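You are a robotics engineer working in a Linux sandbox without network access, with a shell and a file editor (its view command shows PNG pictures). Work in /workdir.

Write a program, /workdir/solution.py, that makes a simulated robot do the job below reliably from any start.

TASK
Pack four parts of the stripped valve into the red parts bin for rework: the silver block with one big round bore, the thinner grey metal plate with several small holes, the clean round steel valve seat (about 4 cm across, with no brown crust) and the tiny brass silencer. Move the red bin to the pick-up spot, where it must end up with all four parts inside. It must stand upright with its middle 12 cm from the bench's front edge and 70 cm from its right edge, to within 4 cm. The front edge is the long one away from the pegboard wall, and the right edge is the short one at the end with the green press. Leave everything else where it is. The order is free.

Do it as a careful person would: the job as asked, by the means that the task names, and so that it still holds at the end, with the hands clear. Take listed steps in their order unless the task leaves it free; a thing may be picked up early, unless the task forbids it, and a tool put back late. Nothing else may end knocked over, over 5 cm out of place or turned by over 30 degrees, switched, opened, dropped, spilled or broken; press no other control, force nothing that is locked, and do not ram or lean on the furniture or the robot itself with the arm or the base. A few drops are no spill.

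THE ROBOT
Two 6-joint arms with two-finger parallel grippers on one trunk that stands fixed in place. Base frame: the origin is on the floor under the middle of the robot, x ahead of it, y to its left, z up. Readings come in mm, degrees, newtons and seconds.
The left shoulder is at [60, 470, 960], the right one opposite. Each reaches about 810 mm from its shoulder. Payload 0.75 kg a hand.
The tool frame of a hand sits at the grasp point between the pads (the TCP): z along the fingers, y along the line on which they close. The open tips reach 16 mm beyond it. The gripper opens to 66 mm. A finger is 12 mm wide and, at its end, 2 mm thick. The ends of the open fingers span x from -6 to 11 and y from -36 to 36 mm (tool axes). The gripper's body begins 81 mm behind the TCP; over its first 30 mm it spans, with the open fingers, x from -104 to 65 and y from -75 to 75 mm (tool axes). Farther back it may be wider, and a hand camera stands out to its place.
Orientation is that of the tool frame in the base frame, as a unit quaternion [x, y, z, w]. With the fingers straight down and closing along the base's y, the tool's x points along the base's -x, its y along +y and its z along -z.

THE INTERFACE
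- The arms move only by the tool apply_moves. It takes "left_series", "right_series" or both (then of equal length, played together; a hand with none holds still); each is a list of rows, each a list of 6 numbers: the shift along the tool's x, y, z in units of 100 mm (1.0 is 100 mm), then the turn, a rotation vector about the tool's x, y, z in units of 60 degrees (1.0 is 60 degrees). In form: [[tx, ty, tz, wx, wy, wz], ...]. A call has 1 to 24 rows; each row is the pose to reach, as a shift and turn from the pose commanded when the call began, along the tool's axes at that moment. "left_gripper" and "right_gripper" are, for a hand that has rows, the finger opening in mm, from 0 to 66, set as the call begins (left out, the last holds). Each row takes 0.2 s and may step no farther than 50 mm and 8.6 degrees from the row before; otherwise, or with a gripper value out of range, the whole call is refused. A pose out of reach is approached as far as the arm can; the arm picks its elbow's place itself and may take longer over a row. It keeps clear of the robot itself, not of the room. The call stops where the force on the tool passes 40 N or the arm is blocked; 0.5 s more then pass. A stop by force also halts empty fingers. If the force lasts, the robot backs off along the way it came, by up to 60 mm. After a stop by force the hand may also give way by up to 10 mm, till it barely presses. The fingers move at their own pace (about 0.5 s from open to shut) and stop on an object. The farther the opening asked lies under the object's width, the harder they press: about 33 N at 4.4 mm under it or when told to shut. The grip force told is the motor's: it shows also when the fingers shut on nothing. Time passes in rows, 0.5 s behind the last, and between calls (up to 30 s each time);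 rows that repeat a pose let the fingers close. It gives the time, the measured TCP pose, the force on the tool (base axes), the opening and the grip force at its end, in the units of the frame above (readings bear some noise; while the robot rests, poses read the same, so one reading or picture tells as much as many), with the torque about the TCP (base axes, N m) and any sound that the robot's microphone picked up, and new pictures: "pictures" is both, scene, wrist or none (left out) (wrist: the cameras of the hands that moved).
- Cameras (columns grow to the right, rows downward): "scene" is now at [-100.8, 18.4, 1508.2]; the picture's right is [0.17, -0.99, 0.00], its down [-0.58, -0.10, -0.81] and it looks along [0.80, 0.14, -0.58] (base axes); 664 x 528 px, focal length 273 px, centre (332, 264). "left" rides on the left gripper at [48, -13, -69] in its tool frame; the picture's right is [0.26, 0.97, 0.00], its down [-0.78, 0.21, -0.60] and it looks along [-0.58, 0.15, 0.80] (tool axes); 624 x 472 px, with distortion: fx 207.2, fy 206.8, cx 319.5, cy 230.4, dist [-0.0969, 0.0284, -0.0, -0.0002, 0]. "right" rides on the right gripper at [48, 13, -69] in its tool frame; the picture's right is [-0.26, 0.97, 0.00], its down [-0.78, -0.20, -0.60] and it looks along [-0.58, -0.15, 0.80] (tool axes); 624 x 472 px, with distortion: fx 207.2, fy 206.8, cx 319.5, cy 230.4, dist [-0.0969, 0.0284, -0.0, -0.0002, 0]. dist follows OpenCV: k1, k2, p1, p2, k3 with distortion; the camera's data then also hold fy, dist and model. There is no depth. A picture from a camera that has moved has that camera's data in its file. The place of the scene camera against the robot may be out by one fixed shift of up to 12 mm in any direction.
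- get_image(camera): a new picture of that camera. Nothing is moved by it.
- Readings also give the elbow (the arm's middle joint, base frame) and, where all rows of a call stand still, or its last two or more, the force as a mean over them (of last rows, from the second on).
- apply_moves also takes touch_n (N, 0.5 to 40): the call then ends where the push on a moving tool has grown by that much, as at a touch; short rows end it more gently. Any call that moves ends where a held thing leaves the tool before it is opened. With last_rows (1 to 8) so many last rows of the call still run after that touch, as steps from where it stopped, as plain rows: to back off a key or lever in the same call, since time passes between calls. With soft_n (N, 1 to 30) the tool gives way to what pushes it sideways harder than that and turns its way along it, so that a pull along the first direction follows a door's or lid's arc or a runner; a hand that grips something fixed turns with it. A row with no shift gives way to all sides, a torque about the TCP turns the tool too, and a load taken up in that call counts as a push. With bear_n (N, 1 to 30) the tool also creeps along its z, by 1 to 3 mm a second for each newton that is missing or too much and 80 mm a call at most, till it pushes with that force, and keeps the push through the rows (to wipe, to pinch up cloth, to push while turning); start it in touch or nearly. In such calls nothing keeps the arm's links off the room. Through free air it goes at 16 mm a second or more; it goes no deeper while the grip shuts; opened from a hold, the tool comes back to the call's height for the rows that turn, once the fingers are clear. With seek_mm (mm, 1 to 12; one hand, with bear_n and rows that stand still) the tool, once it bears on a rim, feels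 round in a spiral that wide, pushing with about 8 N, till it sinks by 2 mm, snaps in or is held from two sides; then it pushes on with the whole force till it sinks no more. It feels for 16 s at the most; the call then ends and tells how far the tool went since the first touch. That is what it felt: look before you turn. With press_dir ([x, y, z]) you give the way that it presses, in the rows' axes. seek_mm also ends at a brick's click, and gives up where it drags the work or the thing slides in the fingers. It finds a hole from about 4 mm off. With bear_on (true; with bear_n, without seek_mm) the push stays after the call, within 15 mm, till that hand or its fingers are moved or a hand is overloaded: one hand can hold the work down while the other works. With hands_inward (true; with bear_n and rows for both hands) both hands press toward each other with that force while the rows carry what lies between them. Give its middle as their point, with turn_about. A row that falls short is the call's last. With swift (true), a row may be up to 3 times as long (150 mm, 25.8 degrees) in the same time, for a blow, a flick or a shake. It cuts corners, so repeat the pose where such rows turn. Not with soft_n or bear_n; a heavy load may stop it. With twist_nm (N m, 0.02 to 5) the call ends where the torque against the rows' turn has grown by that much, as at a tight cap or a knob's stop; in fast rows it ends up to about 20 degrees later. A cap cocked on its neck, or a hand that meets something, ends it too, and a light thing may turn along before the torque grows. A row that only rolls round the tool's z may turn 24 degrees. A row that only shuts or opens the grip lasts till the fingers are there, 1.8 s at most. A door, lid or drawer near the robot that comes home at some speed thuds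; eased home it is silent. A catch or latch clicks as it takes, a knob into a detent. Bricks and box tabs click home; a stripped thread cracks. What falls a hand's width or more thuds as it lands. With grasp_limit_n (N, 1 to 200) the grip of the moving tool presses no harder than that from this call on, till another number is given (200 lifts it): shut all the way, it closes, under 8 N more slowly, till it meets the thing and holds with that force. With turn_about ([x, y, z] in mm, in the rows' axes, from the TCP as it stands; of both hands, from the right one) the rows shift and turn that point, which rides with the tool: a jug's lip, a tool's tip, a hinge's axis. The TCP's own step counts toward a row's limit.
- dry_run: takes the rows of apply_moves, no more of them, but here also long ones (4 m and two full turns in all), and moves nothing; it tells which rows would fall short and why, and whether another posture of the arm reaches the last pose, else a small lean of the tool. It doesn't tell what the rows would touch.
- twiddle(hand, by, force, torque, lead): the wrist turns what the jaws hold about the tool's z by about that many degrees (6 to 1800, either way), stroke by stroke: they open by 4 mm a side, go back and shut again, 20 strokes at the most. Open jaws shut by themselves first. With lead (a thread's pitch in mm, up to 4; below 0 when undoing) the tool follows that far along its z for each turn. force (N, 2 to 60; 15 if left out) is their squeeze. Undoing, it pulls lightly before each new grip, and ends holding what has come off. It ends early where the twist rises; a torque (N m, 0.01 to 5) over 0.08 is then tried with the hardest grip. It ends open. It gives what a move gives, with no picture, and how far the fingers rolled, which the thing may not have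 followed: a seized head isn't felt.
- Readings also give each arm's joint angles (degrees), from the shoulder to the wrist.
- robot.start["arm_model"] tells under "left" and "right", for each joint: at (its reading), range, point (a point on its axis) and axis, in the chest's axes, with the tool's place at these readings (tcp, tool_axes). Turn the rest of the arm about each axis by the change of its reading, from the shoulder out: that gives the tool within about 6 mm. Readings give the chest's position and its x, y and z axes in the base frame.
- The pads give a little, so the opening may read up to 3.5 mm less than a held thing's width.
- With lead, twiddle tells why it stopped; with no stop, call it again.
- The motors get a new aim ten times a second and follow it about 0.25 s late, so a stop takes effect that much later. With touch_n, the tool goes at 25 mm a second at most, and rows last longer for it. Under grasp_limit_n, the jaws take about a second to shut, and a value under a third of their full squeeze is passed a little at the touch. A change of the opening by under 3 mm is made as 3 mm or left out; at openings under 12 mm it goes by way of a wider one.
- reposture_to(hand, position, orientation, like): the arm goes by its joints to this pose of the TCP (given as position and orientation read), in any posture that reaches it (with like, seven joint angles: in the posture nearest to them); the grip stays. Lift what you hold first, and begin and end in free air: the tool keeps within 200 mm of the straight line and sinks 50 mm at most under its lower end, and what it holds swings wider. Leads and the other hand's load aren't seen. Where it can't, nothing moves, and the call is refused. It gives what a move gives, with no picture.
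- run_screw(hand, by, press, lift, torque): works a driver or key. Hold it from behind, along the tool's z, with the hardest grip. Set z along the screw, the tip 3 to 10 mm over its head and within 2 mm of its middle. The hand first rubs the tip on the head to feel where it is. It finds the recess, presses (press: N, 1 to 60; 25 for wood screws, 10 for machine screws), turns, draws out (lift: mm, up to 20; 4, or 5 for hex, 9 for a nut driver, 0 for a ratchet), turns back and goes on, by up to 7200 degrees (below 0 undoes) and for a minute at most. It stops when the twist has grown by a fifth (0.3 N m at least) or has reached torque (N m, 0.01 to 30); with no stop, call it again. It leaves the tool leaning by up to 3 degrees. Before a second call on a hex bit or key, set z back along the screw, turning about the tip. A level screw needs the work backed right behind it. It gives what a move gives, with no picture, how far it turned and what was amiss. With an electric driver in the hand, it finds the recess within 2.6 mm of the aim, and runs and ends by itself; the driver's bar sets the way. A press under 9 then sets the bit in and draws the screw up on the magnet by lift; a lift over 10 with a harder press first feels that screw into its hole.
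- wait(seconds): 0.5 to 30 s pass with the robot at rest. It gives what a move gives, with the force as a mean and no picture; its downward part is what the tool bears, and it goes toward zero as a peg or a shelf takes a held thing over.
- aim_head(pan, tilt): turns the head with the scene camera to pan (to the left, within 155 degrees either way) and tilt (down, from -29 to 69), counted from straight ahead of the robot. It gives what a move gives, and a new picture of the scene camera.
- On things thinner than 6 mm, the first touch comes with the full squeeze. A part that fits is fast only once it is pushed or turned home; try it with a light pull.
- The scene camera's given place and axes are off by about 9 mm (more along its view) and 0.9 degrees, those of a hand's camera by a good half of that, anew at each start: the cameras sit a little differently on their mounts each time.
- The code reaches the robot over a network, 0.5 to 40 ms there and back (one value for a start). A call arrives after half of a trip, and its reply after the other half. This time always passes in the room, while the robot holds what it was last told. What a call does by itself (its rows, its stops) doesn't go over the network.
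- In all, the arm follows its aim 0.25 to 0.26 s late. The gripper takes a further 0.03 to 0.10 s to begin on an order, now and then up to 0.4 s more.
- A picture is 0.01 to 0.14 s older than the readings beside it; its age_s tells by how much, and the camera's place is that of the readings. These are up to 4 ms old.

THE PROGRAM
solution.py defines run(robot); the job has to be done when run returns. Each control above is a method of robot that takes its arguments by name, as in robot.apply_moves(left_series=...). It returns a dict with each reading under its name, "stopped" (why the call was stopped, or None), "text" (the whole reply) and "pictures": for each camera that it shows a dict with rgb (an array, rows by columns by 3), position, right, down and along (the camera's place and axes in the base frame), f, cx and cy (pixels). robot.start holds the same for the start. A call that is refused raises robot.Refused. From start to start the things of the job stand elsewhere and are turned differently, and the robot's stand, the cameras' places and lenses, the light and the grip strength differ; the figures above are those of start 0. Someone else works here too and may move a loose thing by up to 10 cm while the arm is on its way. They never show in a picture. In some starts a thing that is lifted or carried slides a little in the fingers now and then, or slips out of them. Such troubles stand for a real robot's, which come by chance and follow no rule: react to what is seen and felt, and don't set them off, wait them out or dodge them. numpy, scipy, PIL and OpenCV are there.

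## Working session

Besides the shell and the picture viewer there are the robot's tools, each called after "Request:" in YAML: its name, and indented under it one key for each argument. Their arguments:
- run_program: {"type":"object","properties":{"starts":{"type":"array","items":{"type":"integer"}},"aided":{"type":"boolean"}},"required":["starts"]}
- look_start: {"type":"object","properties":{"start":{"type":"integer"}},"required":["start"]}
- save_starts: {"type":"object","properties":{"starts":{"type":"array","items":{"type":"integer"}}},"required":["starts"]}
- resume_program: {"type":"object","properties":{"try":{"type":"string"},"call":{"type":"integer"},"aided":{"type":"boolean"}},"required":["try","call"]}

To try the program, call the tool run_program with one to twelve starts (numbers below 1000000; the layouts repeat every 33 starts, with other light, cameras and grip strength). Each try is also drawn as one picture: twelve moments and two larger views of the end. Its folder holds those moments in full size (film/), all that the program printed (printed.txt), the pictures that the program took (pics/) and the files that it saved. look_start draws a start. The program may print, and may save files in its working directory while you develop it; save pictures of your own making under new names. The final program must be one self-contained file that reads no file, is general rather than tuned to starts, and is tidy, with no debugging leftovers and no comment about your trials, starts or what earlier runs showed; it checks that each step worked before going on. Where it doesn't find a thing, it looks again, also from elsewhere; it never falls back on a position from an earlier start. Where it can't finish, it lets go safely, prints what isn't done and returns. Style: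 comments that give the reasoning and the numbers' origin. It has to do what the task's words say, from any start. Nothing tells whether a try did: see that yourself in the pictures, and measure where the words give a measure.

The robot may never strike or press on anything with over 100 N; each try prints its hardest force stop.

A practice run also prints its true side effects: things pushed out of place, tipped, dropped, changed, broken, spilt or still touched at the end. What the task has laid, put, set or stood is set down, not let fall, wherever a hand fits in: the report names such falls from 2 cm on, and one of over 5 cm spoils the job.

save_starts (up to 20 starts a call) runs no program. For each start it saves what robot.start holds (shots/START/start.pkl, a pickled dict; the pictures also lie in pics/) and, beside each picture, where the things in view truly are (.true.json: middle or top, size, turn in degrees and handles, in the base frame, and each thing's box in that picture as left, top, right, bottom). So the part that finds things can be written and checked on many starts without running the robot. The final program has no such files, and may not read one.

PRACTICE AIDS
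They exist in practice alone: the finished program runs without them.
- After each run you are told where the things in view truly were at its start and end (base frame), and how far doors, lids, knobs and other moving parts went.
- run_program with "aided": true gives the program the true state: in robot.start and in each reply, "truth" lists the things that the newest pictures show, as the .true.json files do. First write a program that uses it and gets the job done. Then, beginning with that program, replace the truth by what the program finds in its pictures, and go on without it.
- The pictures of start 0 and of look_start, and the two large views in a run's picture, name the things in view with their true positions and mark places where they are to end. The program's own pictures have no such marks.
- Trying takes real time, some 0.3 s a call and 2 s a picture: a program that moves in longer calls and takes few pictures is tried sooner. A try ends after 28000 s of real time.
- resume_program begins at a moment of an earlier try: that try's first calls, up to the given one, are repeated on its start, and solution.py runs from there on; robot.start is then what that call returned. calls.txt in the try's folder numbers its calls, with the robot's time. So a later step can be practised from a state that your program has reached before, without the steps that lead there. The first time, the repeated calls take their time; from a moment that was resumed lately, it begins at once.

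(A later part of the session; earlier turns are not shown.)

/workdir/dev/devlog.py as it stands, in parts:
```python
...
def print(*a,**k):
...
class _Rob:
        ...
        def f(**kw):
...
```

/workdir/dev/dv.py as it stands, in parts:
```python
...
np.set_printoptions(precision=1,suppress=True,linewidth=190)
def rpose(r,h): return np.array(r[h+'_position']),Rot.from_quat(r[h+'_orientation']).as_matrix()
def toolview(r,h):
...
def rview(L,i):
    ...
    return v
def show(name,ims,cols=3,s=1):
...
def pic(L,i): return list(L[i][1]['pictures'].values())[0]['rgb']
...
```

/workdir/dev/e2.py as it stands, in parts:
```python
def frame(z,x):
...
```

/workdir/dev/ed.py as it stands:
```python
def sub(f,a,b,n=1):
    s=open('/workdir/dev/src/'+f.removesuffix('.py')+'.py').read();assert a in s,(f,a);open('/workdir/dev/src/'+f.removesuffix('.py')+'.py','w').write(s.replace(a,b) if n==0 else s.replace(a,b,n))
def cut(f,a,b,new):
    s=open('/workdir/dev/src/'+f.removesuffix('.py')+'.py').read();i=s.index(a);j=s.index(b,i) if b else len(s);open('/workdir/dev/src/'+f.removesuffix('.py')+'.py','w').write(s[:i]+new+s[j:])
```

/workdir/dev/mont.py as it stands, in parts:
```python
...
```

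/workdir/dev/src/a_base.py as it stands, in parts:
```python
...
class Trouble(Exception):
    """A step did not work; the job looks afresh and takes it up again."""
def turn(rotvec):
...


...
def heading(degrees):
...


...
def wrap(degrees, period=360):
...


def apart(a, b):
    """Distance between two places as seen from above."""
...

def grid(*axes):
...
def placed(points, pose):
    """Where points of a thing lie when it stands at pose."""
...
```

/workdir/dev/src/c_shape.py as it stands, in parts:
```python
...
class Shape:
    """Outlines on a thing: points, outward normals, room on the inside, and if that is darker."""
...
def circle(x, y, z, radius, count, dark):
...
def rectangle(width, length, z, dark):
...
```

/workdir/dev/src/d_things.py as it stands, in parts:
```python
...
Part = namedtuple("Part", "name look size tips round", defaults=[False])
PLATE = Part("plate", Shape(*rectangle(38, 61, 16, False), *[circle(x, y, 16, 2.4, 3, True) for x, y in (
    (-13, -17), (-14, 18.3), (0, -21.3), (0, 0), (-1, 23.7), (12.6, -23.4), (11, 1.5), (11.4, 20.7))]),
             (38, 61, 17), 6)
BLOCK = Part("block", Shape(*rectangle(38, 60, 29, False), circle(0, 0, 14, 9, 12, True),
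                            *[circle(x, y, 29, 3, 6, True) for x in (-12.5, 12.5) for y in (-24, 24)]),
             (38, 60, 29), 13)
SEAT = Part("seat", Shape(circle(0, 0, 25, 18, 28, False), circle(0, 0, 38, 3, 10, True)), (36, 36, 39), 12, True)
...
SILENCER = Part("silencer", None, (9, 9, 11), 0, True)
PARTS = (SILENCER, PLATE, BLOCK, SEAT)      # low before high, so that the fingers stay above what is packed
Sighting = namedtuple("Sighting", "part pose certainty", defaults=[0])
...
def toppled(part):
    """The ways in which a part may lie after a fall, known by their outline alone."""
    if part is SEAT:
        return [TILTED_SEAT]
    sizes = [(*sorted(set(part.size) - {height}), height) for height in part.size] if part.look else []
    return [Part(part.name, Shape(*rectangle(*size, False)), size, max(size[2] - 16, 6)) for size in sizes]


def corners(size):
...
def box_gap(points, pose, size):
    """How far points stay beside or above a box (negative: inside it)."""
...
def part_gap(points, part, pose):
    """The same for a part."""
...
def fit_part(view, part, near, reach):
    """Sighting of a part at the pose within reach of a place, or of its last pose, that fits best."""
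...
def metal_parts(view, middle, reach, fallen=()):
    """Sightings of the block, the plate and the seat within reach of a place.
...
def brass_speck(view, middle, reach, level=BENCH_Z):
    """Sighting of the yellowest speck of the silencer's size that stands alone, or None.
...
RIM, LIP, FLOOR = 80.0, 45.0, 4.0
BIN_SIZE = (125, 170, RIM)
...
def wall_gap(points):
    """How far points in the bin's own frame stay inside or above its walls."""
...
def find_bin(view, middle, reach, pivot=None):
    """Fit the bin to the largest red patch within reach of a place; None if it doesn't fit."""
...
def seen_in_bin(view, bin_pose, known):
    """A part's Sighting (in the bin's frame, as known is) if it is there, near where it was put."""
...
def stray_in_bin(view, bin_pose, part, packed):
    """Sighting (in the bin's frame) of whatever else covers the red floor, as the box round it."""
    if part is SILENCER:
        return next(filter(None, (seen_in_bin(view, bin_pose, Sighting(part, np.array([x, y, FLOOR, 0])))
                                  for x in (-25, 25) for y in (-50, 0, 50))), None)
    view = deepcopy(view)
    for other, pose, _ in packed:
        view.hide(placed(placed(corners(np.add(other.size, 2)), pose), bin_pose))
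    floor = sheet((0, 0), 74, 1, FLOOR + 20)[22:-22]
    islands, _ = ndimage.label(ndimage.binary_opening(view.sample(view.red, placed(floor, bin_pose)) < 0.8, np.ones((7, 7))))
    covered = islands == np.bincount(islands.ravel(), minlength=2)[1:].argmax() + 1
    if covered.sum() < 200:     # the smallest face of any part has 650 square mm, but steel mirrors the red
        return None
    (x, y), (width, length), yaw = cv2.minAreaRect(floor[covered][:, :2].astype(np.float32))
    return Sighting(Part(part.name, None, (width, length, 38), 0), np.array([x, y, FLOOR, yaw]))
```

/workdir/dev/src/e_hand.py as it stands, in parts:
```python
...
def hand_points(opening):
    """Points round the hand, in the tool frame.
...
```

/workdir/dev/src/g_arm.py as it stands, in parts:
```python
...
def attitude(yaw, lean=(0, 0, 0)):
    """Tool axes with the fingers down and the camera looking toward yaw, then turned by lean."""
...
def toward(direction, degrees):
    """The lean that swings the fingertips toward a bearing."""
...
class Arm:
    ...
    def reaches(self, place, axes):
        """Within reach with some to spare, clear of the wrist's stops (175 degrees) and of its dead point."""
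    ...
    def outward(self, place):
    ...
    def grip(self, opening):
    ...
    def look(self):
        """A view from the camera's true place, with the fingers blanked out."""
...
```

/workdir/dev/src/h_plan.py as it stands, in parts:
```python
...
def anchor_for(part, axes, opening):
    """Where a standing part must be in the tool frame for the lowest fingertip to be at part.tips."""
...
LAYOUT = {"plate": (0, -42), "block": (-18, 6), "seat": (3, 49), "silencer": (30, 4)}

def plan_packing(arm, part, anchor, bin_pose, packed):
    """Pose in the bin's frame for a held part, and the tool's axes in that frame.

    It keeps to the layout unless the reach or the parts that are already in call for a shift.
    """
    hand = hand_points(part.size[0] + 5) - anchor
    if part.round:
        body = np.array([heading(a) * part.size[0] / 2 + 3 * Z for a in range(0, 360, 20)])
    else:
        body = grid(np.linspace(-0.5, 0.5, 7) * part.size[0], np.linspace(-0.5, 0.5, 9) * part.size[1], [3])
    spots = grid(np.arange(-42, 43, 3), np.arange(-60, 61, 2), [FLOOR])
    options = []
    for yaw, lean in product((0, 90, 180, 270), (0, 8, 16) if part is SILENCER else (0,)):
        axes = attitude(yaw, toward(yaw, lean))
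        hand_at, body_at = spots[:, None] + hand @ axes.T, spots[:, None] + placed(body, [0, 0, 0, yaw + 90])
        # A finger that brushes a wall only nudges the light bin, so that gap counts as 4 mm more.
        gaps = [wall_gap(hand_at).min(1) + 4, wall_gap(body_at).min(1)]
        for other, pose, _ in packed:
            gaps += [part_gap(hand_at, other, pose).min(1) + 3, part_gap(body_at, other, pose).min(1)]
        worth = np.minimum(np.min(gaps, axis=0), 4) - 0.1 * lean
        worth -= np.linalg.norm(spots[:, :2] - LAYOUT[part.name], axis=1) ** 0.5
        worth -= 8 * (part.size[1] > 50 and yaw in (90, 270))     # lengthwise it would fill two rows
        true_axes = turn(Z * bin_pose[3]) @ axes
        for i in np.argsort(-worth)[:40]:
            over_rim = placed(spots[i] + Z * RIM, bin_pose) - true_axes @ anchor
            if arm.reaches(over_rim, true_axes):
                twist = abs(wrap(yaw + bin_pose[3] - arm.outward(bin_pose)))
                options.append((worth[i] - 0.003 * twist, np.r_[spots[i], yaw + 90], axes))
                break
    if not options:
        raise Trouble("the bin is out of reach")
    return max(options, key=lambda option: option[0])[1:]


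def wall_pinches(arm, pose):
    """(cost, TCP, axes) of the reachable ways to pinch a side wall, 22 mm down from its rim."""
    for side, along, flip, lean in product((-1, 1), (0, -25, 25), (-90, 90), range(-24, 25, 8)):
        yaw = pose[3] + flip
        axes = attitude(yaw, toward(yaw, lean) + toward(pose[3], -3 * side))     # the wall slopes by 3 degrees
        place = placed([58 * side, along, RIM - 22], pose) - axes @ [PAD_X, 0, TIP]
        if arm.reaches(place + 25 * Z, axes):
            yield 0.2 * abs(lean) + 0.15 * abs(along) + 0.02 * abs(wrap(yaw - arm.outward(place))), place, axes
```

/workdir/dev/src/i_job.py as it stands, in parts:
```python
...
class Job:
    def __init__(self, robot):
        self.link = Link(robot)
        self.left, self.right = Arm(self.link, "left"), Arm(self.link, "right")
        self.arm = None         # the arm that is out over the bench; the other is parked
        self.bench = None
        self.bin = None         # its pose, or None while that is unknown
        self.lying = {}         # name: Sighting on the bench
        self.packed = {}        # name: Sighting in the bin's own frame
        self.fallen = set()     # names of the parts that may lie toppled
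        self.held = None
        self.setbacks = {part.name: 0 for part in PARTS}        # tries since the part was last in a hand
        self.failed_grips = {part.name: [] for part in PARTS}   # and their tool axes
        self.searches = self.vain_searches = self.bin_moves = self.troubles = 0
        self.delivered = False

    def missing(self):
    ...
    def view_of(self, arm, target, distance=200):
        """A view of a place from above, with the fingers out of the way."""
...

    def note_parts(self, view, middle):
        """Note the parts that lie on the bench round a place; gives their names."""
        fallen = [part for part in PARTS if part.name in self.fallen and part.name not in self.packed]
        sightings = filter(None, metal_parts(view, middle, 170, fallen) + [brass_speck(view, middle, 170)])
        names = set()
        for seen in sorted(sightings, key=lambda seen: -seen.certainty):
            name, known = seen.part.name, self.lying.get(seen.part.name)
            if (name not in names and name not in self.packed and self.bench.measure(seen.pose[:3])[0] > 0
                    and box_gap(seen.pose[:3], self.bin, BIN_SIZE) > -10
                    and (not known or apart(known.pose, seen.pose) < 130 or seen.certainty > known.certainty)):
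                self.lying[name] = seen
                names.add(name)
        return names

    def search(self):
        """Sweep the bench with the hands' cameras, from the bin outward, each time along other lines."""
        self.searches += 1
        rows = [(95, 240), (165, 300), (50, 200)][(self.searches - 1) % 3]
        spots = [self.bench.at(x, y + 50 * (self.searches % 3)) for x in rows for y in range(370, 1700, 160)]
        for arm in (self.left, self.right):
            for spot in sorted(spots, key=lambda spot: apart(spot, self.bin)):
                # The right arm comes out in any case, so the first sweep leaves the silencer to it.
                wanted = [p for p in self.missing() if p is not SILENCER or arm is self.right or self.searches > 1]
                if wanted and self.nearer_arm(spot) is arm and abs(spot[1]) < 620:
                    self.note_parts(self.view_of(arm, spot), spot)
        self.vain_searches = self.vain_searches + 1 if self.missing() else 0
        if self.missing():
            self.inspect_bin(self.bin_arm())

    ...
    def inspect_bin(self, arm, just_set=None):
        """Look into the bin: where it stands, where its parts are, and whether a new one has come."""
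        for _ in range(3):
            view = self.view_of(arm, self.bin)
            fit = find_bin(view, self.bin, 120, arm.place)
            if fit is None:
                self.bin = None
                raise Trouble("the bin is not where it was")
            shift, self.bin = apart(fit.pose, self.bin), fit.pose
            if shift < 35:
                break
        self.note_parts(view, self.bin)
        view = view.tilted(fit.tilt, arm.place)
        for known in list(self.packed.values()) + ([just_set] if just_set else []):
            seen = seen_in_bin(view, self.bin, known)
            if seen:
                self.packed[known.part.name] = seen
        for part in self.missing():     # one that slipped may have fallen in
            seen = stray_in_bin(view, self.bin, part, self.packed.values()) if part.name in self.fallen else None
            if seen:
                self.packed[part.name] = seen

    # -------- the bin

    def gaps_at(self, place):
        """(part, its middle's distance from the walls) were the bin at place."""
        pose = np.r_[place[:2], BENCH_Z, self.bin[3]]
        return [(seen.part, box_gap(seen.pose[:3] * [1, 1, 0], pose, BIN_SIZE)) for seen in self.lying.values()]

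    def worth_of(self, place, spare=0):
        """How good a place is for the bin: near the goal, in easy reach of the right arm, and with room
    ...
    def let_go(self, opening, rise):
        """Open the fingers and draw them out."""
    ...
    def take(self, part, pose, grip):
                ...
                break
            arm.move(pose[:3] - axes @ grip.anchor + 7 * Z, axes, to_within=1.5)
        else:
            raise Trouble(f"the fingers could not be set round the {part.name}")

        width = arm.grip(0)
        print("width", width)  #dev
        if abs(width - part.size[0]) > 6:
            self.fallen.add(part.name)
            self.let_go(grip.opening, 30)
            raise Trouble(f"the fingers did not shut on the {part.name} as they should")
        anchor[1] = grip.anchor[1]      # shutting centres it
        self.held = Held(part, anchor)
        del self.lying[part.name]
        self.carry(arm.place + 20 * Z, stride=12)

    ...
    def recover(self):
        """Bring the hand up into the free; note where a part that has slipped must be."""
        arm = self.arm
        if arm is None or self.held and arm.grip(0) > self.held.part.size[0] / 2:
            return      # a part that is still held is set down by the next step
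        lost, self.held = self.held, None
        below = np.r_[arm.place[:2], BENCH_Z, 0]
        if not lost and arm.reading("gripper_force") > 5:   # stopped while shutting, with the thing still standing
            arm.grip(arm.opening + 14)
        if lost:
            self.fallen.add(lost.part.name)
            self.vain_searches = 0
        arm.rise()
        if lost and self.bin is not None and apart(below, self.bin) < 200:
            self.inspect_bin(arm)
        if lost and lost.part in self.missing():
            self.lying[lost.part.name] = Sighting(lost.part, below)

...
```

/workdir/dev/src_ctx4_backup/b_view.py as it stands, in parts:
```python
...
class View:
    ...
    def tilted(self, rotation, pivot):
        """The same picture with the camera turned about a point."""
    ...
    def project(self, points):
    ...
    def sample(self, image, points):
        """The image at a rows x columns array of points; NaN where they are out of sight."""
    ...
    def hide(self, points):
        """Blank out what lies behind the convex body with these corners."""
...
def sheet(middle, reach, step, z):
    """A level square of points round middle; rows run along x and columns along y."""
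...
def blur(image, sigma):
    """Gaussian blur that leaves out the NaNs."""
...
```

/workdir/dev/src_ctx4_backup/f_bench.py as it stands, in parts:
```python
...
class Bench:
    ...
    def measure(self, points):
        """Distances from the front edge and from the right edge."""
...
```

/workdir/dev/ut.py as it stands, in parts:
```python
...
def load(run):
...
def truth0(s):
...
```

```bash
cd /workdir/dev; cp -r src src_ctx5_backup; cat > e.py <<'EOF'
from ed import *
cut('h_plan','def plan_packing','def wall_pinches','''def plan_packing(arm, part, anchor, bin_pose, packed):
    """Pose in the bin's frame for a held part, and the tool's axes in that frame.

    It keeps to the layout unless the reach or the parts that are already in call for a shift.
    The last part need not leave room for any other, so it takes the widest gap.
    """
    enough, keep = (8, 0.2) if len(packed) == len(PARTS) - 1 else (4, 1)
    hand = hand_points(part.size[0] + 5) - anchor
    if part.round:
        body = np.array([heading(a) * r * part.size[0] + 3 * Z for a in range(0, 360, 20) for r in (0.1, 0.3, 0.5)])
    else:
        body = grid(np.linspace(-0.5, 0.5, 7) * part.size[0], np.linspace(-0.5, 0.5, 9) * part.size[1], [3])
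    spots = grid(np.arange(-42, 43, 3), np.arange(-60, 61, 2), [FLOOR])
    yaws = range(0, 360, 15 if part.round and part is not SILENCER else 90)
    options = []
    for yaw, lean in product(yaws, (0, 8, 16) if part is SILENCER else (0,)):
        axes = attitude(yaw, toward(yaw, lean))
        hand_at, body_at = spots[:, None] + hand @ axes.T, spots[:, None] + placed(body, [0, 0, 0, yaw + 90])
        # A finger that brushes a wall only nudges the light bin, so that gap counts as 4 mm more.
        gaps = [wall_gap(hand_at).min(1) + 4, wall_gap(body_at).min(1)]
        for other, pose, _ in packed:
            gaps += [part_gap(hand_at, other, pose).min(1) + 3, part_gap(body_at, other, pose).min(1)]
        worth = np.minimum(np.min(gaps, axis=0), enough) - 0.1 * lean
        worth -= keep * np.linalg.norm(spots[:, :2] - LAYOUT[part.name], axis=1) ** 0.5
        worth -= 8 * keep * (part.size[1] > 50 and yaw in (90, 270))     # lengthwise it would fill two rows
        true_axes = turn(Z * bin_pose[3]) @ axes
        for i in np.argsort(-worth)[:40]:
            over_rim = placed(spots[i] + Z * RIM, bin_pose) - true_axes @ anchor
            if arm.reaches(over_rim, true_axes):
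                twist = abs(wrap(yaw + bin_pose[3] - arm.outward(bin_pose)))
                options.append((worth[i] - 0.003 * twist, np.r_[spots[i], yaw + 90], axes))
                break
    if not options:
        raise Trouble("the bin is out of reach")
    return max(options, key=lambda option: option[0])[1:]


''')
EOF
python e.py; cat > t_pack.py <<'EOF'
from dv import *
import re,time
class Lk: readings={}
arm=Arm(Lk,'right')
for d in sorted(glob.glob('/workdir/runs/01[789]*/out.txt'))+sorted(glob.glob('/workdir/runs/020*/out.txt')):
    run=d.split('/')[-2];t=open(d).read()
    P=re.findall(r'\[(\d+)\] packed (\{.*\})',t);K=re.findall(r'\[(\d+)\] pack \[([^\]]*)\]',t)
    if len(P)<4: continue
    pk=[eval(p[1].replace('array','np.array')) for p in P]
    three=[p for p in pk if len(p)==3]
    if not three: continue
    three=three[-1];last=[p for p in PARTS if p.name not in three][0]
    L=load(run);i=int(K[-1][0]);b=L[i][2]['bin'];an=L[i][2]['held'][1]
    packed=[Sighting(p,three[p.name]) for p in PARTS if p.name in three]
    t0=time.time();s,ax=plan_packing(arm,last,an,b,packed);t0=time.time()-t0
    def gaps(s):
        body=np.array([heading(a)*18+3*Z for a in range(0,360,10)])+s[:3] if last.round else placed(grid(np.linspace(-19,19,7),np.linspace(-30,30,9),[3]),s)
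        hand=(hand_points(last.size[0]+5)-an)@attitude(s[3]-90).T+s[:3]
        return np.array([wall_gap(body).min(),min(part_gap(body,o,p).min() for o,p,_ in packed),wall_gap(hand).min(),min(part_gap(hand,o,p).min() for o,p,_ in packed)])
    old=np.array([float(x) for x in K[-1][1].split()])
    print(run,last.name,'byaw %4.0f'%b[3],old[[0,1,3]],gaps(old),'->',s[[0,1,3]],gaps(s),'%.1fs'%t0)
EOF
python t_pack.py
```

```text
017_start11 seat byaw  288 [  3.  48. 180.] [12.   1.3 -4.1  5. ] -> [  3.  48. 180.] [12.   1.3 -4.1  5. ] 3.3s
017_start12 seat byaw  264 [  3.  48. 180.] [12.   4.7 -1.6  5.2] -> [  3.  46. 180.] [14.   2.7 -1.2  4.1] 3.1s
017_start13 seat byaw  521 [  3.  48. 180.] [12.   4.7  0.3  6.4] -> [  3.  48. 180.] [12.   4.7  0.3  6.4] 3.2s
017_start14 seat byaw  323 [  3.  48. 180.] [12.   3.5 -0.4  5.6] -> [  3.  48. 180.] [12.   3.5 -0.4  5.6] 3.2s
017_start15 seat byaw  257 [  3.  50. 180.] [10.  -0.2 -4.8  4.3] -> [  3.  50. 180.] [10.  -0.2 -4.8  4.3] 3.0s
017_start16 seat byaw   -0 [  3.  50. 180.] [10.   3.3 -2.1  4.6] -> [  3.  50. 180.] [10.   3.3 -2.1  4.6] 3.0s
018_start18 seat byaw  255 [  3.  48. 180.] [12.   3.2 -2.2  4.6] -> [  3.  48. 180.] [12.   3.2 -2.2  4.6] 2.9s
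018_start19 seat byaw   84 [  3.  46. 180.] [14.   3.8  0.1  5.8] -> [  6.  46. 180.] [14.   3.9  0.1  5.8] 3.1s
018_start20 seat byaw  305 [  3.  48. 180.] [12.   2.9 -2.   6.4] -> [  3.  48. 180.] [12.   2.9 -2.   6.4] 3.1s
018_start21 seat byaw   -1 [  3.  44. 180.] [16.   2.7 -1.2  5.3] -> [  3.  44. 180.] [16.   2.7 -1.2  5.3] 3.3s
018_start22 seat byaw  276 [  3.  48. 180.] [12.   5.  -3.   7.2] -> [  3.  46. 180.] [14.   3.  -2.7  5.2] 4.0s
018_start23 seat byaw   -5 [  3.  48. 180.] [12.   0.9 -2.1  4.7] -> [  3.  48. 180.] [12.   0.9 -2.1  4.7] 4.2s
018_start24 seat byaw  257 [  3.  46. 180.] [14.   0.9 -2.7  4.8] -> [  3.  46. 180.] [14.   0.9 -2.7  4.8] 4.1s
018_start9 seat byaw  275 [  3.  48. 180.] [12.   3.  -0.6  5.3] -> [  3.  48. 180.] [12.   3.  -0.6  5.3] 4.0s
019_start17 seat byaw  187 [  3.  48. 180.] [12.   3.5 -1.2  5.4] -> [  3.  48. 180.] [12.   3.5 -1.2  5.4] 4.2s
019_start25 seat byaw  319 [  3.  46. 180.] [14.   2.  -1.7  5.9] -> [  3.  46. 180.] [14.   2.  -1.7  5.9] 4.2s
019_start26 seat byaw   88 [  3.  46. 180.] [14.   6.8  0.3  6.6] -> [  3.  44. 180.] [16.   4.8  0.7  6. ] 4.2s
019_start27 seat byaw  430 [  3.  48. 180.] [12.   2.5 -2.6  4.7] -> [  3.  48. 180.] [12.   2.5 -2.6  4.7] 4.1s
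019_start28 seat byaw  329 [  3.  46. 180.] [14.   2.7 -0.2  5.8] -> [  3.  46. 180.] [14.   2.7 -0.2  5.8] 4.0s
019_start29 seat byaw  336 [  3.  46. 180.] [14.   3.  -0.8  6.1] -> [  6.  46. 180.] [14.   3.1 -0.8  6.2] 4.0s
019_start30 seat byaw   70 [  3.  48. 180.] [12.   2.2 -1.5  4.5] -> [  3.  48. 180.] [12.   2.2 -1.5  4.5] 4.2s
019_start32 seat byaw   18 [  3.  46. 180.] [14.   5.1  0.6  6.9] -> [  3.  46. 180.] [14.   5.1  0.6  6.9] 4.0s
020_start34 seat byaw  112 [33. 12. 90.] [4.3 2.5 1.  3.9] -> [30. 18. 90.] [ 7.3 -0.9 -0.4  1.1] 3.8s
020_start42 plate byaw  274 [  0. -44. 270.] [13.7 13.8 -1.2 -0.2] -> [  0. -44. 270.] [13.7 13.8 -1.2 -0.2] 0.5s
020_start55 seat byaw  276 [  3.  46. 180.] [14.   0.  -2.6  6.6] -> [  3.  46. 180.] [14.   0.  -2.6  6.6] 4.1s
```

```bash
cd /workdir/dev; cat > t_pack2.py <<'EOF'
from dv import *
class Lk: readings={}
arm=Arm(Lk,'right')
packed=[Sighting(SILENCER,np.array([30,4,4,0.])),Sighting(PLATE,np.array([0,-42,4,90.])),Sighting(BLOCK,np.array([-18,6,4,90.]))]
an=anchor_for(SEAT,attitude(0),54)
for y in range(85,140,6):
    b=np.array([370,-350,880,y]);s,ax=plan_packing(arm,SEAT,an,b,packed)
    body=np.array([heading(a)*r+3*Z for a in range(0,360,10) for r in (4,11,18)])+s[:3]
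    hand=(hand_points(41)-an)@attitude(s[3]-90).T+s[:3]
    print(y,s,np.array([wall_gap(body).min(),*[part_gap(body,o,p).min() for o,p,_ in packed],wall_gap(hand).min(),min(part_gap(hand,o,p).min() for o,p,_ in packed)]))
EOF
python t_pack2.py; python - <<'EOF'
import sys; sys.path.insert(0,'/workdir/dev')
from ut import *
import collections
for s in range(33):
    T=truth0(s);bx,by=T['workbench top_top']['top'][:2]
    b=[v for k,v in T.items() if 'rework bin' in k and 'centre' in v]
    print(s,round(b[0]['yaw']) if b else None,end=' | ')
EOF
```

```text
85 [  3.  46.   4. 180.] [14.  27.5 51.   3.  -0.4  6.6]
91 [  3.  46.   4. 180.] [14.  27.5 51.   3.  -0.4  6.6]
97 [  3.  46.   4. 180.] [14.  27.5 51.   3.  -0.4  6.6]
103 [  3.  42.   4. 360.] [18.  24.2 47.  -1.  -4.6  5.8]
109 [  3.  42.   4. 360.] [18.  24.2 47.  -1.  -4.6  5.8]
115 [  3.  42.   4. 360.] [18.  24.2 47.  -1.  -4.6  5.8]
121 [  3.  42.   4. 360.] [18.  24.2 47.  -1.  -4.6  5.8]
127 [  3.  46.   4. 180.] [14.  27.5 51.   3.  -0.4  6.6]
133 [  3.  46.   4. 180.] [14.  27.5 51.   3.  -0.4  6.6]
139 [  3.  46.   4. 180.] [14.  27.5 51.   3.  -0.4  6.6]
0 -3 | 1 111 | 2 6 | 3 -97 | 4 -18 | 5 97 | 6 96 | 7 -40 | 8 160 | 9 -82 | 10 77 | 11 -79 | 12 -95 | 13 158 | 14 -35 | 15 -101 | 16 3 | 17 -171 | 18 -105 | 19 87 | 20 -58 | 21 -4 | 22 -82 | 23 -5 | 24 -100 | 25 -38 | 26 89 | 27 67 | 28 -30 | 29 -20 | 30 72 | 31 -110 | 32 16 | 
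```

```bash
cd /workdir/dev; cat > e.py <<'EOF'
from ed import *
sub('h_plan','''    yaws = range(0, 360, 15 if part.round and part is not SILENCER else 90)
''','')
sub('h_plan','product(yaws, ','product((0, 90, 180, 270), ')
EOF
python e.py; cat > t_shift.py <<'EOF'
from dv import *
out=[]
for d in sorted(glob.glob('/workdir/runs/01[789]*/log.pkl'))+sorted(glob.glob('/workdir/runs/020*/log.pkl')):
    run=d.split('/')[-2];L=load(run)
    ii=[i for i,x in enumerate(L) if 'pack/inspect_bin/view_of/look' in x[0]]
    gi=[i for i,x in enumerate(L) if 'bin' in x[2] and x[2]['bin'] is not None]
    row=[]
    for i in ii:
        n=[j for j in gi if j>i]
        if n: row.append(apart(L[i][2]['bin'],L[n[0]][2]['bin']))
    print(run,np.array(row))
EOF
python t_shift.py; python - <<'EOF'
import sys; sys.path.insert(0,'/workdir/dev')
from ut import *
import collections
D=collections.defaultdict(list)
for s in range(33):
    T=truth0(s);bx,by=T['workbench top_top']['top'][:2]
    for k,v in T.items():
        if 'centre' in v and 860<v['centre'][2]<1000: D[k].append((v['centre'][0]-bx+330,v['centre'][1]-by+1050,*v['size']))
for k,v in sorted(D.items(),key=lambda kv:min(x[0] for x in kv[1])):
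    v=np.array(v)
    if v[:,0].min()<420: print(k,len(v),'front %.0f..%.0f  right %.0f..%.0f'%(v[:,0].min(),v[:,0].max(),v[:,1].min(),v[:,1].max()),v[0,2:].round())
EOF
```

```text
017_start11 [3.4 6.6 1.1]
017_start12 [1.6 6.6 1. ]
017_start13 [5.6 4.8 0.3]
017_start14 [3.1 4.7 3.1]
017_start15 [1.7 5.  0.6]
017_start16 [9.9 9.7 1.4]
018_start17 [8. 1.]
018_start18 [2.4 3.2 1.1]
018_start19 [3.  9.2 1. ]
018_start20 [2.6 2.9 2.2]
018_start21 [1.3 7.6 0.7]
018_start22 [0.2 3.1 2.2]
018_start23 [2.5 5.2 0.5]
018_start24 [2.8 1.8 1.3]
018_start9 [3.4 5.6 1.6]
019_start17 [ 4.5  6.6  1.6 11.3]
019_start25 [4.5 2.9 1.9]
019_start26 [0.8 7.6 2.2]
019_start27 [ 2.9 11.1  1.7]
019_start28 [3.  7.5 1.2]
019_start29 [ 2.3 12.   2.1]
019_start30 [1.6 4.3 1.8]
019_start31 [1.1 1.7 0.2]
019_start32 [1.  5.4 1.7]
020_start34 [0.8 5.1 0.3 3. ]
020_start37 [4.2 1.2 1.7]
020_start42 [ 3.3  1.9  0.7 23.6]
020_start55 [1.4 4.4 2.2]Traceback (most recent call last):
  File "<stdin>", line 8, in <module>
KeyError: 'size'
```

```bash
cd /workdir/dev; python - <<'EOF'
import sys; sys.path.insert(0,'/workdir/dev')
from ut import *
import collections
D=collections.defaultdict(list)
for s in range(33):
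    T=truth0(s);bx,by=T['workbench top_top']['top'][:2]
    for k,v in T.items():
        if 'centre' in v and 860<v['centre'][2]<1000: D[k].append((v['centre'][0]-bx+330,v['centre'][1]-by+1050,*v.get('size',[0,0,0])))
for k,v in sorted(D.items(),key=lambda kv:min(x[0] for x in kv[1])):
    v=np.array(v)
    if v[:,0].min()<420: print(k,len(v),'front %.0f..%.0f  right %.0f..%.0f'%(v[:,0].min(),v[:,0].max(),v[:,1].min(),v[:,1].max()),v[0,2:].round())
EOF
cat t_stray.py
```

```text
vice screw bar 4 front -65..-65  right 1910..1910 [0. 0. 0.]
vice jaw 5 front 10..10  right 1910..1910 [0. 0. 0.]
cylinder block 33 front 22..228  right 1012..1234 [38. 60. 29.]
manifold plate 33 front 53..258  right 1071..1335 [38. 61. 17.]
rework bin 33 front 57..189  right 823..973 [125. 170.  80.]
brass silencer 12 front 57..242  right 659..820 [ 9. 10. 11.]
test record slip 3 front 75..75  right 184..184 [0. 0. 0.]
valve seat 33 front 120..286  right 977..1227 [36. 36. 39.]
blue rag 3 front 129..129  right 357..357 [0. 0. 0.]
ink pad 2 front 185..185  right 155..155 [90. 60. 12.]
coil tester switch 5 front 278..278  right 1425..1425 [0. 0. 0.]
parts scale tare button 5 front 279..279  right 1655..1655 [0. 0. 0.]
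solenoid coil 6 front 290..400  right 1520..1530 [30. 22. 30.]
hex key 9 front 295..295  right 580..580 [66. 23.  3.]
bronze bush 2 front 295..295  right 220..220 [0. 0. 0.]
stem guide block 2 front 295..295  right 220..220 [50. 44. 30.]
dispensing valve body 30 front 304..304  right 745..745 [38. 61. 71.]
dust cap 31 front 305..400  right 740..745 [23. 23. 16.]
cross screwdriver 3 front 305..305  right 380..380 [204.  34.  31.]
measure button 2 front 315..315  right 1355..1355 [0. 0. 0.]
coil tester 2 front 335..335  right 1394..1394 [131.  90.  45.]
grease brush 6 front 350..350  right 1285..1285 [150.   8.   7.]
gland nut 23 front 353..353  right 1164..1164 [0. 0. 0.]
coil connector 23 front 359..360  right 1187..1187 [36. 22. 38.]
solenoid valve 8 front 415..415  right 1183..1183 [57. 22. 84.]
from dv import *
import re
for d in sorted(glob.glob(f'/workdir/runs/{sys.argv[1]}*/log.pkl')):
    run=d.split('/')[-2];L=load(run);out=[]
    for l in open(d.replace('log.pkl','out.txt')):
        if ' packed ' in l:
            i=int(l[1:l.index(']')]);P=eval(l[l.index('{'):],{'array':np.array});parts={p.name:p for p in PARTS}
            v=rview(L,i);p,R=rpose(L[i][1],'right');f=find_bin(v,L[i][2]['bin'],120,p);v=v.tilted(f.tilt,p)
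            S=[Sighting(parts[n],q) for n,q in P.items()]
            a=stray_in_bin(v,f.pose,SEAT,S);b=stray_in_bin(v,f.pose,S[-1].part,S[:-1])
            out.append('%s/%s'%(a and np.round(a.part.size[:2]),b and np.round(b.part.size[:2])))
    print(run,*out)
```

```bash
cd /workdir/dev; cat > t_stray3.py <<'EOF'
from dv import *
import re,pickle
def area(view,bin_pose,packed,rt,ro,op,margin=2):
    view = deepcopy(view)
    for other, pose, _ in packed:
        view.hide(placed(placed(corners(np.add(other.size, margin)), pose), bin_pose))
    floor = sheet((0, 0), 74, 1, FLOOR + 20)[22:-22];pts=placed(floor,bin_pose)
    shade=view.sample(view.log,pts)[...,0];rough=np.sqrt(blur((shade-blur(shade,2.5))**2,2.5))*np.isfinite(shade)
    odd=(view.sample(view.red,pts)<rt)|(rough>ro)
    isl,_=ndimage.label(ndimage.binary_opening(odd,np.ones((op,op))))
    return np.bincount(isl.ravel(),minlength=2)[1:].max()
C=[]
if os.path.exists('/tmp/stray.pkl'): C=pickle.load(open('/tmp/stray.pkl','rb'))
else:
  for d in sorted(glob.glob(f'/workdir/runs/01[789]*/log.pkl')+glob.glob(f'/workdir/runs/020*/log.pkl')):
    run=d.split('/')[-2];L=load(run);out=[]
    for l in open(d.replace('log.pkl','out.txt')):
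        if ' packed ' in l:
            i=int(l[1:l.index(']')]);P=eval(l[l.index('{'):],{'array':np.array})
            v=rview(L,i);p,R=rpose(L[i][1],'right');f=find_bin(v,L[i][2]['bin'],120,p);v=v.tilted(f.tilt,p)
            C.append((run,i,v,f.pose,P))
  pickle.dump(C,open('/tmp/stray.pkl','wb'))
parts={p.name:p for p in PARTS}
for par in [(.8,9,7),(.8,.08,7),(.5,.08,7),(.5,.1,7),(.5,.08,11),(.8,.08,11),(.5,.08,7,8),(.5,.08,11,8)]:
    fp,tp=[],[]
    for run,i,v,b,P in C:
        S=[Sighting(parts[n],q) for n,q in P.items()]
        if run=='020_start34' and i>700 or not S: continue
        fp.append(area(v,b,S,*par))
        if S[-1].part is not SILENCER: tp.append(area(v,b,S[:-1],*par))
    run,i,v,b,P=[c for c in C if c[0]=='020_start34' and c[1]==717][0]
    print(par,'fp',np.sort(fp)[-6:],'tp',np.sort(tp)[:6],'mirror',area(v,b,[Sighting(parts[n],q) for n,q in P.items()],*par))
EOF
python t_stray3.py
```

```text
(0.8, 9, 7) fp [124 128 143 168 275 381] tp [418 442 517 570 582 712] mirror 173
(0.8, 0.08, 7) fp [144 168 236 275 369 401] tp [ 822  937  937  968 1043 1096] mirror 520
(0.5, 0.08, 7) fp [  0   0   0 144 236 369] tp [ 763  892  903  953  978 1006] mirror 520
(0.5, 0.1, 7) fp [0 0 0 0 0 0] tp [661 712 814 890 929 943] mirror 441
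(0.5, 0.08, 11) fp [0 0 0 0 0 0] tp [722 818 820 844 865 906] mirror 244
(0.8, 0.08, 11) fp [  0   0   0   0   0 305] tp [ 756  855  886  913  937 1014] mirror 244
(0.5, 0.08, 7, 8) fp [  0   0   0   0  88 199] tp [609 729 746 768 786 845] mirror 387
(0.5, 0.08, 11, 8) fp [0 0 0 0 0 0] tp [565 668 677 702 730 742] mirror 132
```

```bash
cd /workdir/dev; cat > e.py <<'EOF'
from ed import *
cut('d_things','    islands, _ = ndimage.label(ndimage.binary_opening(view.sample(view.red, placed(floor','    (x, y), (width, length), yaw','''    red, shade = (view.sample(image, placed(floor, bin_pose)) for image in (view.red, view.log[..., 0]))
    # Steel may mirror the red, but it does so in streaks, while the floor's own shading is smooth.
    streaky = blur((shade - blur(shade, 2.5)) ** 2, 2.5) * np.isfinite(shade) > 0.1 ** 2
    islands, _ = ndimage.label(ndimage.binary_opening((red < 0.5) | streaky, np.ones((7, 7))))
    covered = islands == np.bincount(islands.ravel(), minlength=2)[1:].argmax() + 1
    if covered.sum() < 250:     # square mm; the smallest face of any of the three has twice that
        return None
''')
cut('d_things','    sizes = [(*sorted(set(part.size)','    return [Part(part.name, Shape(*rectangle','''    slab = {PLATE: (38, 61, 13), BLOCK: BLOCK.size}.get(part, ())   # the plate's other 4 mm are a boss
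    sizes = [(*sorted(set(slab) - {height}), height) for height in slab]
''')
sub('i_job',"self.fallen = set()     # names of the parts that may lie toppled","self.fallen = {}        # name: where it left the fingers, of the parts that may lie toppled")
cut('i_job','    def note_parts','    def search','''    def can_be(self, seen):
        """Whether a loose part of that name can lie there.

        A bare outline also fits some of the things at the back, which begin 300 mm from the front edge,
        so it counts only in front of them and as far as a part may roll from where it fell.
        """
        from_front, name = self.bench.measure(seen.pose[:3])[0], seen.part.name
        return (name not in self.packed and from_front > 0 and box_gap(seen.pose[:3], self.bin, BIN_SIZE) > -10
                and (seen.part in PARTS or from_front < 310 and apart(seen.pose, self.fallen[name]) < 250))

    def note_parts(self, view, middle):
        """Note the parts that lie on the bench round a place; gives their names."""
        fallen = [part for part in PARTS if part.name in self.fallen and part.name not in self.packed]
        sightings = filter(None, metal_parts(view, middle, 170, fallen) + [brass_speck(view, middle, 170)])
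        names = set()
        for seen in sorted(filter(self.can_be, sightings), key=lambda seen: -seen.certainty):
            name, known = seen.part.name, self.lying.get(seen.part.name)
            if name not in names and (not known or apart(known.pose, seen.pose) < 130 or seen.certainty > known.certainty):
                self.lying[name] = seen
                names.add(name)
        return names

''')
cut('i_job','        """Look into the bin: where it stands','    # -------- the bin','''        """Look into the bin: where it stands, where its parts are, and whether a new one has come."""
        before = self.bin
        for _ in range(3):
            view = self.view_of(arm, self.bin)
            fit = find_bin(view, self.bin, 120, arm.place)
            if fit is None:
                self.bin = None
                raise Trouble("the bin is not where it was")
            shift, self.bin = apart(fit.pose, self.bin), fit.pose
            if shift < 35:
                break
        if just_set and apart(before, self.bin) < 30:   # let go between these walls, it is in even if they hide it
            self.packed[just_set.part.name] = just_set
        self.note_parts(view, self.bin)
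        view = view.tilted(fit.tilt, arm.place)
        self.packed = {name: seen_in_bin(view, self.bin, known) or known for name, known in self.packed.items()}
        for part in self.missing():     # one that slipped may have fallen in
            seen = stray_in_bin(view, self.bin, part, self.packed.values()) if part.name in self.fallen else None
            if seen:
                self.packed[part.name] = seen

''')
sub('i_job','''            self.fallen.add(part.name)
            self.let_go(grip.opening, 30)''','''            self.fallen[part.name] = arm.place
            self.let_go(grip.opening, 30)''')
sub('i_job','''        self.fallen.add(part.name)
        self.let_go(max''','''        self.fallen[part.name] = arm.place
        self.let_go(max''')
sub('i_job','self.fallen.add(lost.part.name)','self.fallen[lost.part.name] = below')
EOF
python e.py; grep -n "fallen" src/*.py; cat t_sight2.py; grep -h "sight" ../runs/01[789]*/out.txt ../runs/020*/out.txt | grep -v silencer | awk '{print $NF}' | sort -n | head -40 | tr '\n' ' '
```

```text
src/d_things.py:85:def metal_parts(view, middle, reach, fallen=()):
src/d_things.py:88:    Only a part that is known to have fallen is also looked for toppled.
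src/d_things.py:95:    for kinds in (PLATE, BLOCK, SEAT), [kind for part in fallen for kind in toppled(part)]:
src/i_job.py:16:        self.fallen = {}        # name: where it left the fingers, of the parts that may lie toppled
src/i_job.py:76:                and (seen.part in PARTS or from_front < 310 and apart(seen.pose, self.fallen[name]) < 250))
src/i_job.py:80:        fallen = [part for part in PARTS if part.name in self.fallen and part.name not in self.packed]
src/i_job.py:81:        sightings = filter(None, metal_parts(view, middle, 170, fallen) + [brass_speck(view, middle, 170)])
src/i_job.py:128:        for part in self.missing():     # one that slipped may have fallen in
src/i_job.py:129:            seen = stray_in_bin(view, self.bin, part, self.packed.values()) if part.name in self.fallen else None
src/i_job.py:273:        if part is SEAT and part.name in self.fallen and seen.certainty < PLAIN:     # from afar it seemed to stand
src/i_job.py:318:            self.fallen[part.name] = arm.place
src/i_job.py:422:        self.fallen[part.name] = arm.place
src/i_job.py:466:            self.fallen[lost.part.name] = below
from dv import *
import time
# all take/sight looks of the logged runs: certainty + shift against the truth-free previous estimate
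for run,i,part,near in [('017_start14',322,BLOCK,[374,121.5,882,209.]),('018_start17',384,SEAT,[499,112,880,0.]),('018_start17',390,SEAT,[499,112,880,0.])]:
    L=load(run);v=rview(L,i);t=time.time();s=fit_part(v,part,np.array(near),12);print(run,i,s.pose,round(s.certainty,2),round(time.time()-t,2),[(x.part.name,round(x.certainty,2)) for x in metal_parts(v,np.array(near),100)])
for i in (132,196,448,471): print(brass_speck(rview(L,i),np.array([496,-121,880.]),24,880).pose)
class R: start={}
J=Job(R)
for s in range(33):
    T=truth0(s);o=[]
    for p,n in ((PLATE,'manifold plate'),(BLOCK,'cylinder block'),(SEAT,'valve seat')):
        J.lying[p.name]=Sighting(p,np.r_[T[n]['centre'][:2],880,T[n]['yaw']]);J.setbacks[p.name]=1;a=J.arm_for(p.name)
        c,g=min(grips(a,p,J.lying[p.name].pose),key=lambda x:x[0]);o.append(f'{a.side[0]}{np.linalg.norm(yaw_and_lean(g.axes)[1]):.0f}')
    print(s,*o,end=' | ')
0.05 0.07 0.07 0.09 0.25 0.38 0.45 0.49 0.51 0.53 0.56 0.56 0.57 0.59 0.60 0.60 0.60 0.60 0.61 0.61 0.62 0.63 0.63 0.64 0.65 0.66 0.66 0.66 0.66 0.68 0.68 0.68 0.69 0.69 0.69 0.69 0.69 0.70 0.71 0.71 
```

```bash
cd /workdir/dev; grep "sight" ../runs/01[789]*/out.txt ../runs/020*/out.txt | grep -v silencer | awk '$NF<0.64' | sed 's/..\/runs\///; s/\/out.txt//' | sort -k1,1 | head -40
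```

```text
017_start12:[305] sight block [-11.7 -18.8   5.2 156. ] 0.09
017_start14:[322] sight block [  4.4   0.3  -2.  -11.4] 0.45
018_start18:[216] sight plate [ -16.5  -19.2   -1.3 -192.6] 0.38
018_start19:[397] sight seat [ 5.1 -2.8 -6.1  0. ] 0.63
018_start20:[175] sight plate [  1.6 -25.5  -7.7 -15.8] 0.05
019_start26:[399] sight seat [  8.  -21.9 -19.4   0. ] 0.07
019_start28:[167] sight plate [ 0.8  8.1 14.5  0.8] 0.25
019_start31:[346] sight block [ 14.6 -11.7  -4.7 164.6] 0.07
019_start31:[451] sight seat [-1.4 -3.2 -0.7  0. ] 0.59
019_start31:[459] sight seat [-3.  -3.5  0.   0. ] 0.62
019_start31:[495] sight seat [-3.9 -2.3  2.   0. ] 0.60
019_start31:[533] sight seat [ 12.6 -16.   -1.8   0. ] 0.61
019_start31:[541] sight seat [-16.6   1.2  -5.    0. ] 0.51
019_start31:[566] sight seat [-1.9 -5.2 -3.8  0. ] 0.57
020_start34:[1091] sight seat [16.   8.5  0.   0. ] 0.61
020_start34:[1226] sight seat [20.5 14.5  0.   0. ] 0.56
020_start34:[858] sight seat [-1.5  3.   0.   0. ] 0.60
020_start34:[989] sight seat [-0.5 -9.5  0.   0. ] 0.49
020_start42:[256] sight plate [ -0.2  -0.5  -0.3 359.6] 0.60
020_start42:[283] sight plate [-12.2   1.8   5.5  -0.6] 0.63
020_start42:[287] sight plate [ 0.1 -0.1 -0.3 -0.2] 0.56
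020_start42:[693] sight plate [ 0.7 -1.9  5.2  0.6] 0.53
020_start42:[702] sight plate [ -0.6  -3.8   5.8 179.8] 0.60
```

```bash
cd /workdir/dev; grep -E "fetch|sight|Trouble|width|off" ../runs/020_start42/out.txt | sed -n 1,200p | grep -n -E "plate|Trouble|width" | head -70
```

```text
6:[88] width 8.30
7:[93] Trouble: DROP silencer
17:[142] width 9.70
18:[219] fetch plate (38, 61, 17) [406.7 228.1 879.3 579.2] 1.00
19:[224] sight plate [-3.2 -1.8  0.4 -0.6] 0.85
20:[226] sight plate [-1.5 -0.9 -0.3 -0.2] 0.95
21:[236] sight plate [-1.1 -0.6 -0.2  0.4] 0.91
23:[237] width 37.40
24:[242] Trouble: DROP plate
25:[247] fetch plate (17, 61, 38) [390.8 256.8 868.7  72.8] 0.79
26:[252] sight plate [-9.8  0.7  2.2  0.4] 0.68
27:[254] sight plate [ 9.2 -3.6  4.8 -0.2] 0.66
28:[256] sight plate [ -0.2  -0.5  -0.3 359.6] 0.60
29:[256] Trouble: the plate is no longer under the hand
30:[266] Trouble: the plate is not where it was
31:[278] fetch plate (17, 61, 38) [393.1 255.6 866.8  73.2] 0.85
32:[283] sight plate [-12.2   1.8   5.5  -0.6] 0.63
33:[285] sight plate [  9.2  -3.5   3.7 180.4] 0.69
34:[287] sight plate [ 0.1 -0.1 -0.3 -0.2] 0.56
35:[287] Trouble: the plate is no longer under the hand
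41:[309] width 37.40
42:[314] Trouble: DROP block
48:[340] width 25.60
49:[345] Trouble: DROP block
55:[370] width 26.60
63:[413] width 25.20
69:[473] width 35.60
70:[479] Trouble: DROP seat
79:[513] width 38.90
80:[518] Trouble: DROP seat
86:[547] width 36.00
92:[581] width 36.00
93:[626] Trouble: the plate is not where it was
94:[676] fetch plate (17, 61, 38) [392.4 256.1 869.7  73. ] 0.81
95:[681] sight plate [-1.6 -0.5 -5.4 -0. ] 0.74
96:[684] sight plate [-0.7 -0.8  3.9 -0.6] 0.72
97:[693] sight plate [ 0.7 -1.9  5.2  0.6] 0.53
98:[693] Trouble: the plate is no longer under the hand
99:[697] fetch plate (17, 61, 38) [392.  256.9 871.   73.2] 0.81
100:[702] sight plate [ -0.6  -3.8   5.8 179.8] 0.60
101:[702] Trouble: the plate is no longer under the hand
102:[712] Trouble: the plate is not where it was
103:[728] Trouble: the plate is not where it was
104:[758] Trouble: the plate is not where it was
105:[772] fetch plate (17, 61, 38) [392.7 256.3 868.6 253.4] 0.79
106:[778] sight plate [-7.5  1.7  4.8  0.8] 0.78
107:[780] sight plate [-0.7 -0.5  0.6 -1.2] 0.75
108:[790] sight plate [-1.8 -1.3 -3.4 -0.8] 0.71
110:[791] width 15.10
111:[802] Trouble: DROP plate
112:[809] fetch plate (38, 61, 17) [417.3 184.4 878.1 579.8] 0.98
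113:[814] sight plate [-4.2 -1.8  1.9 -1.2] 0.77
114:[816] sight plate [-0.8 -1.1 -0.5  0. ] 0.96
115:[825] sight plate [-1.3 -0.5  0.   0.4] 0.96
117:[826] width 37.40
118:[843] fetch plate (38, 61, 17) [332.3 -36.  877.3 563.4] 1.00
119:[848] sight plate [-3.1  4.3 -1.3  0.2] 0.99
120:[851] sight plate [-0.1  1.1  0.7  0.4] 0.99
121:[859] sight plate [  -1.1    1.4   -0.2 -361.2] 0.92
123:[860] width 37.80
```

```bash
cd /workdir/dev; cat > t_top.py <<'EOF'
from dv import *
L=load('020_start42');print([ (t['centre'],t['yaw']) for t in L[247][1]['truth'] if t['name']=='manifold plate'])
ims=[]
for w in (17,14,13,12):
    part=Part('plate',Shape(*rectangle(w,61,38,False)),(w,61,38),22);o=[]
    for i in (247,252,254,256,283,285,287,681,684,693,702,778,780,790):
        v=rview(L,i);s=fit_part(v,part,np.array([392,256,876,73.]),20);o.append('%.2f/%.0f'%(s.certainty,s.pose[2]))
        if w==13 and i in (247,256,287,693):
            im=pic(L,i).copy()
            for q in v.project(placed(part.look.points,s.pose)): cv2.circle(im,(int(q[0]),int(q[1])),1,(0,255,0),-1)
            ims.append(im[100:400,170:470])
    print(w,*o)
show('a',ims,4,1.2)
EOF
python t_top.py
```

```text
[([384.0, 256.0, 899.0], 124.0)]
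17 0.79/869 0.68/871 0.65/876 0.60/875 0.63/872 0.69/876 0.54/875 0.57/867 0.74/868 0.54/874 0.62/877 0.76/873 0.75/874 0.71/871
14 0.87/872 0.60/887 0.63/878 0.56/879 0.53/894 0.60/878 0.62/880 0.66/882 0.63/862 0.60/878 0.65/879 0.78/874 0.75/875 0.62/871
13 0.87/872 0.40/895 0.59/877 0.53/876 0.51/894 0.60/876 0.49/886 0.56/889 0.59/876 0.54/873 0.60/880 0.74/873 0.75/875 0.68/872
12 0.82/870 0.56/895 0.54/877 0.49/876 0.59/879 0.59/876 0.46/876 0.53/887 0.63/879 0.50/873 0.53/878 0.74/873 0.79/875 0.63/875
```

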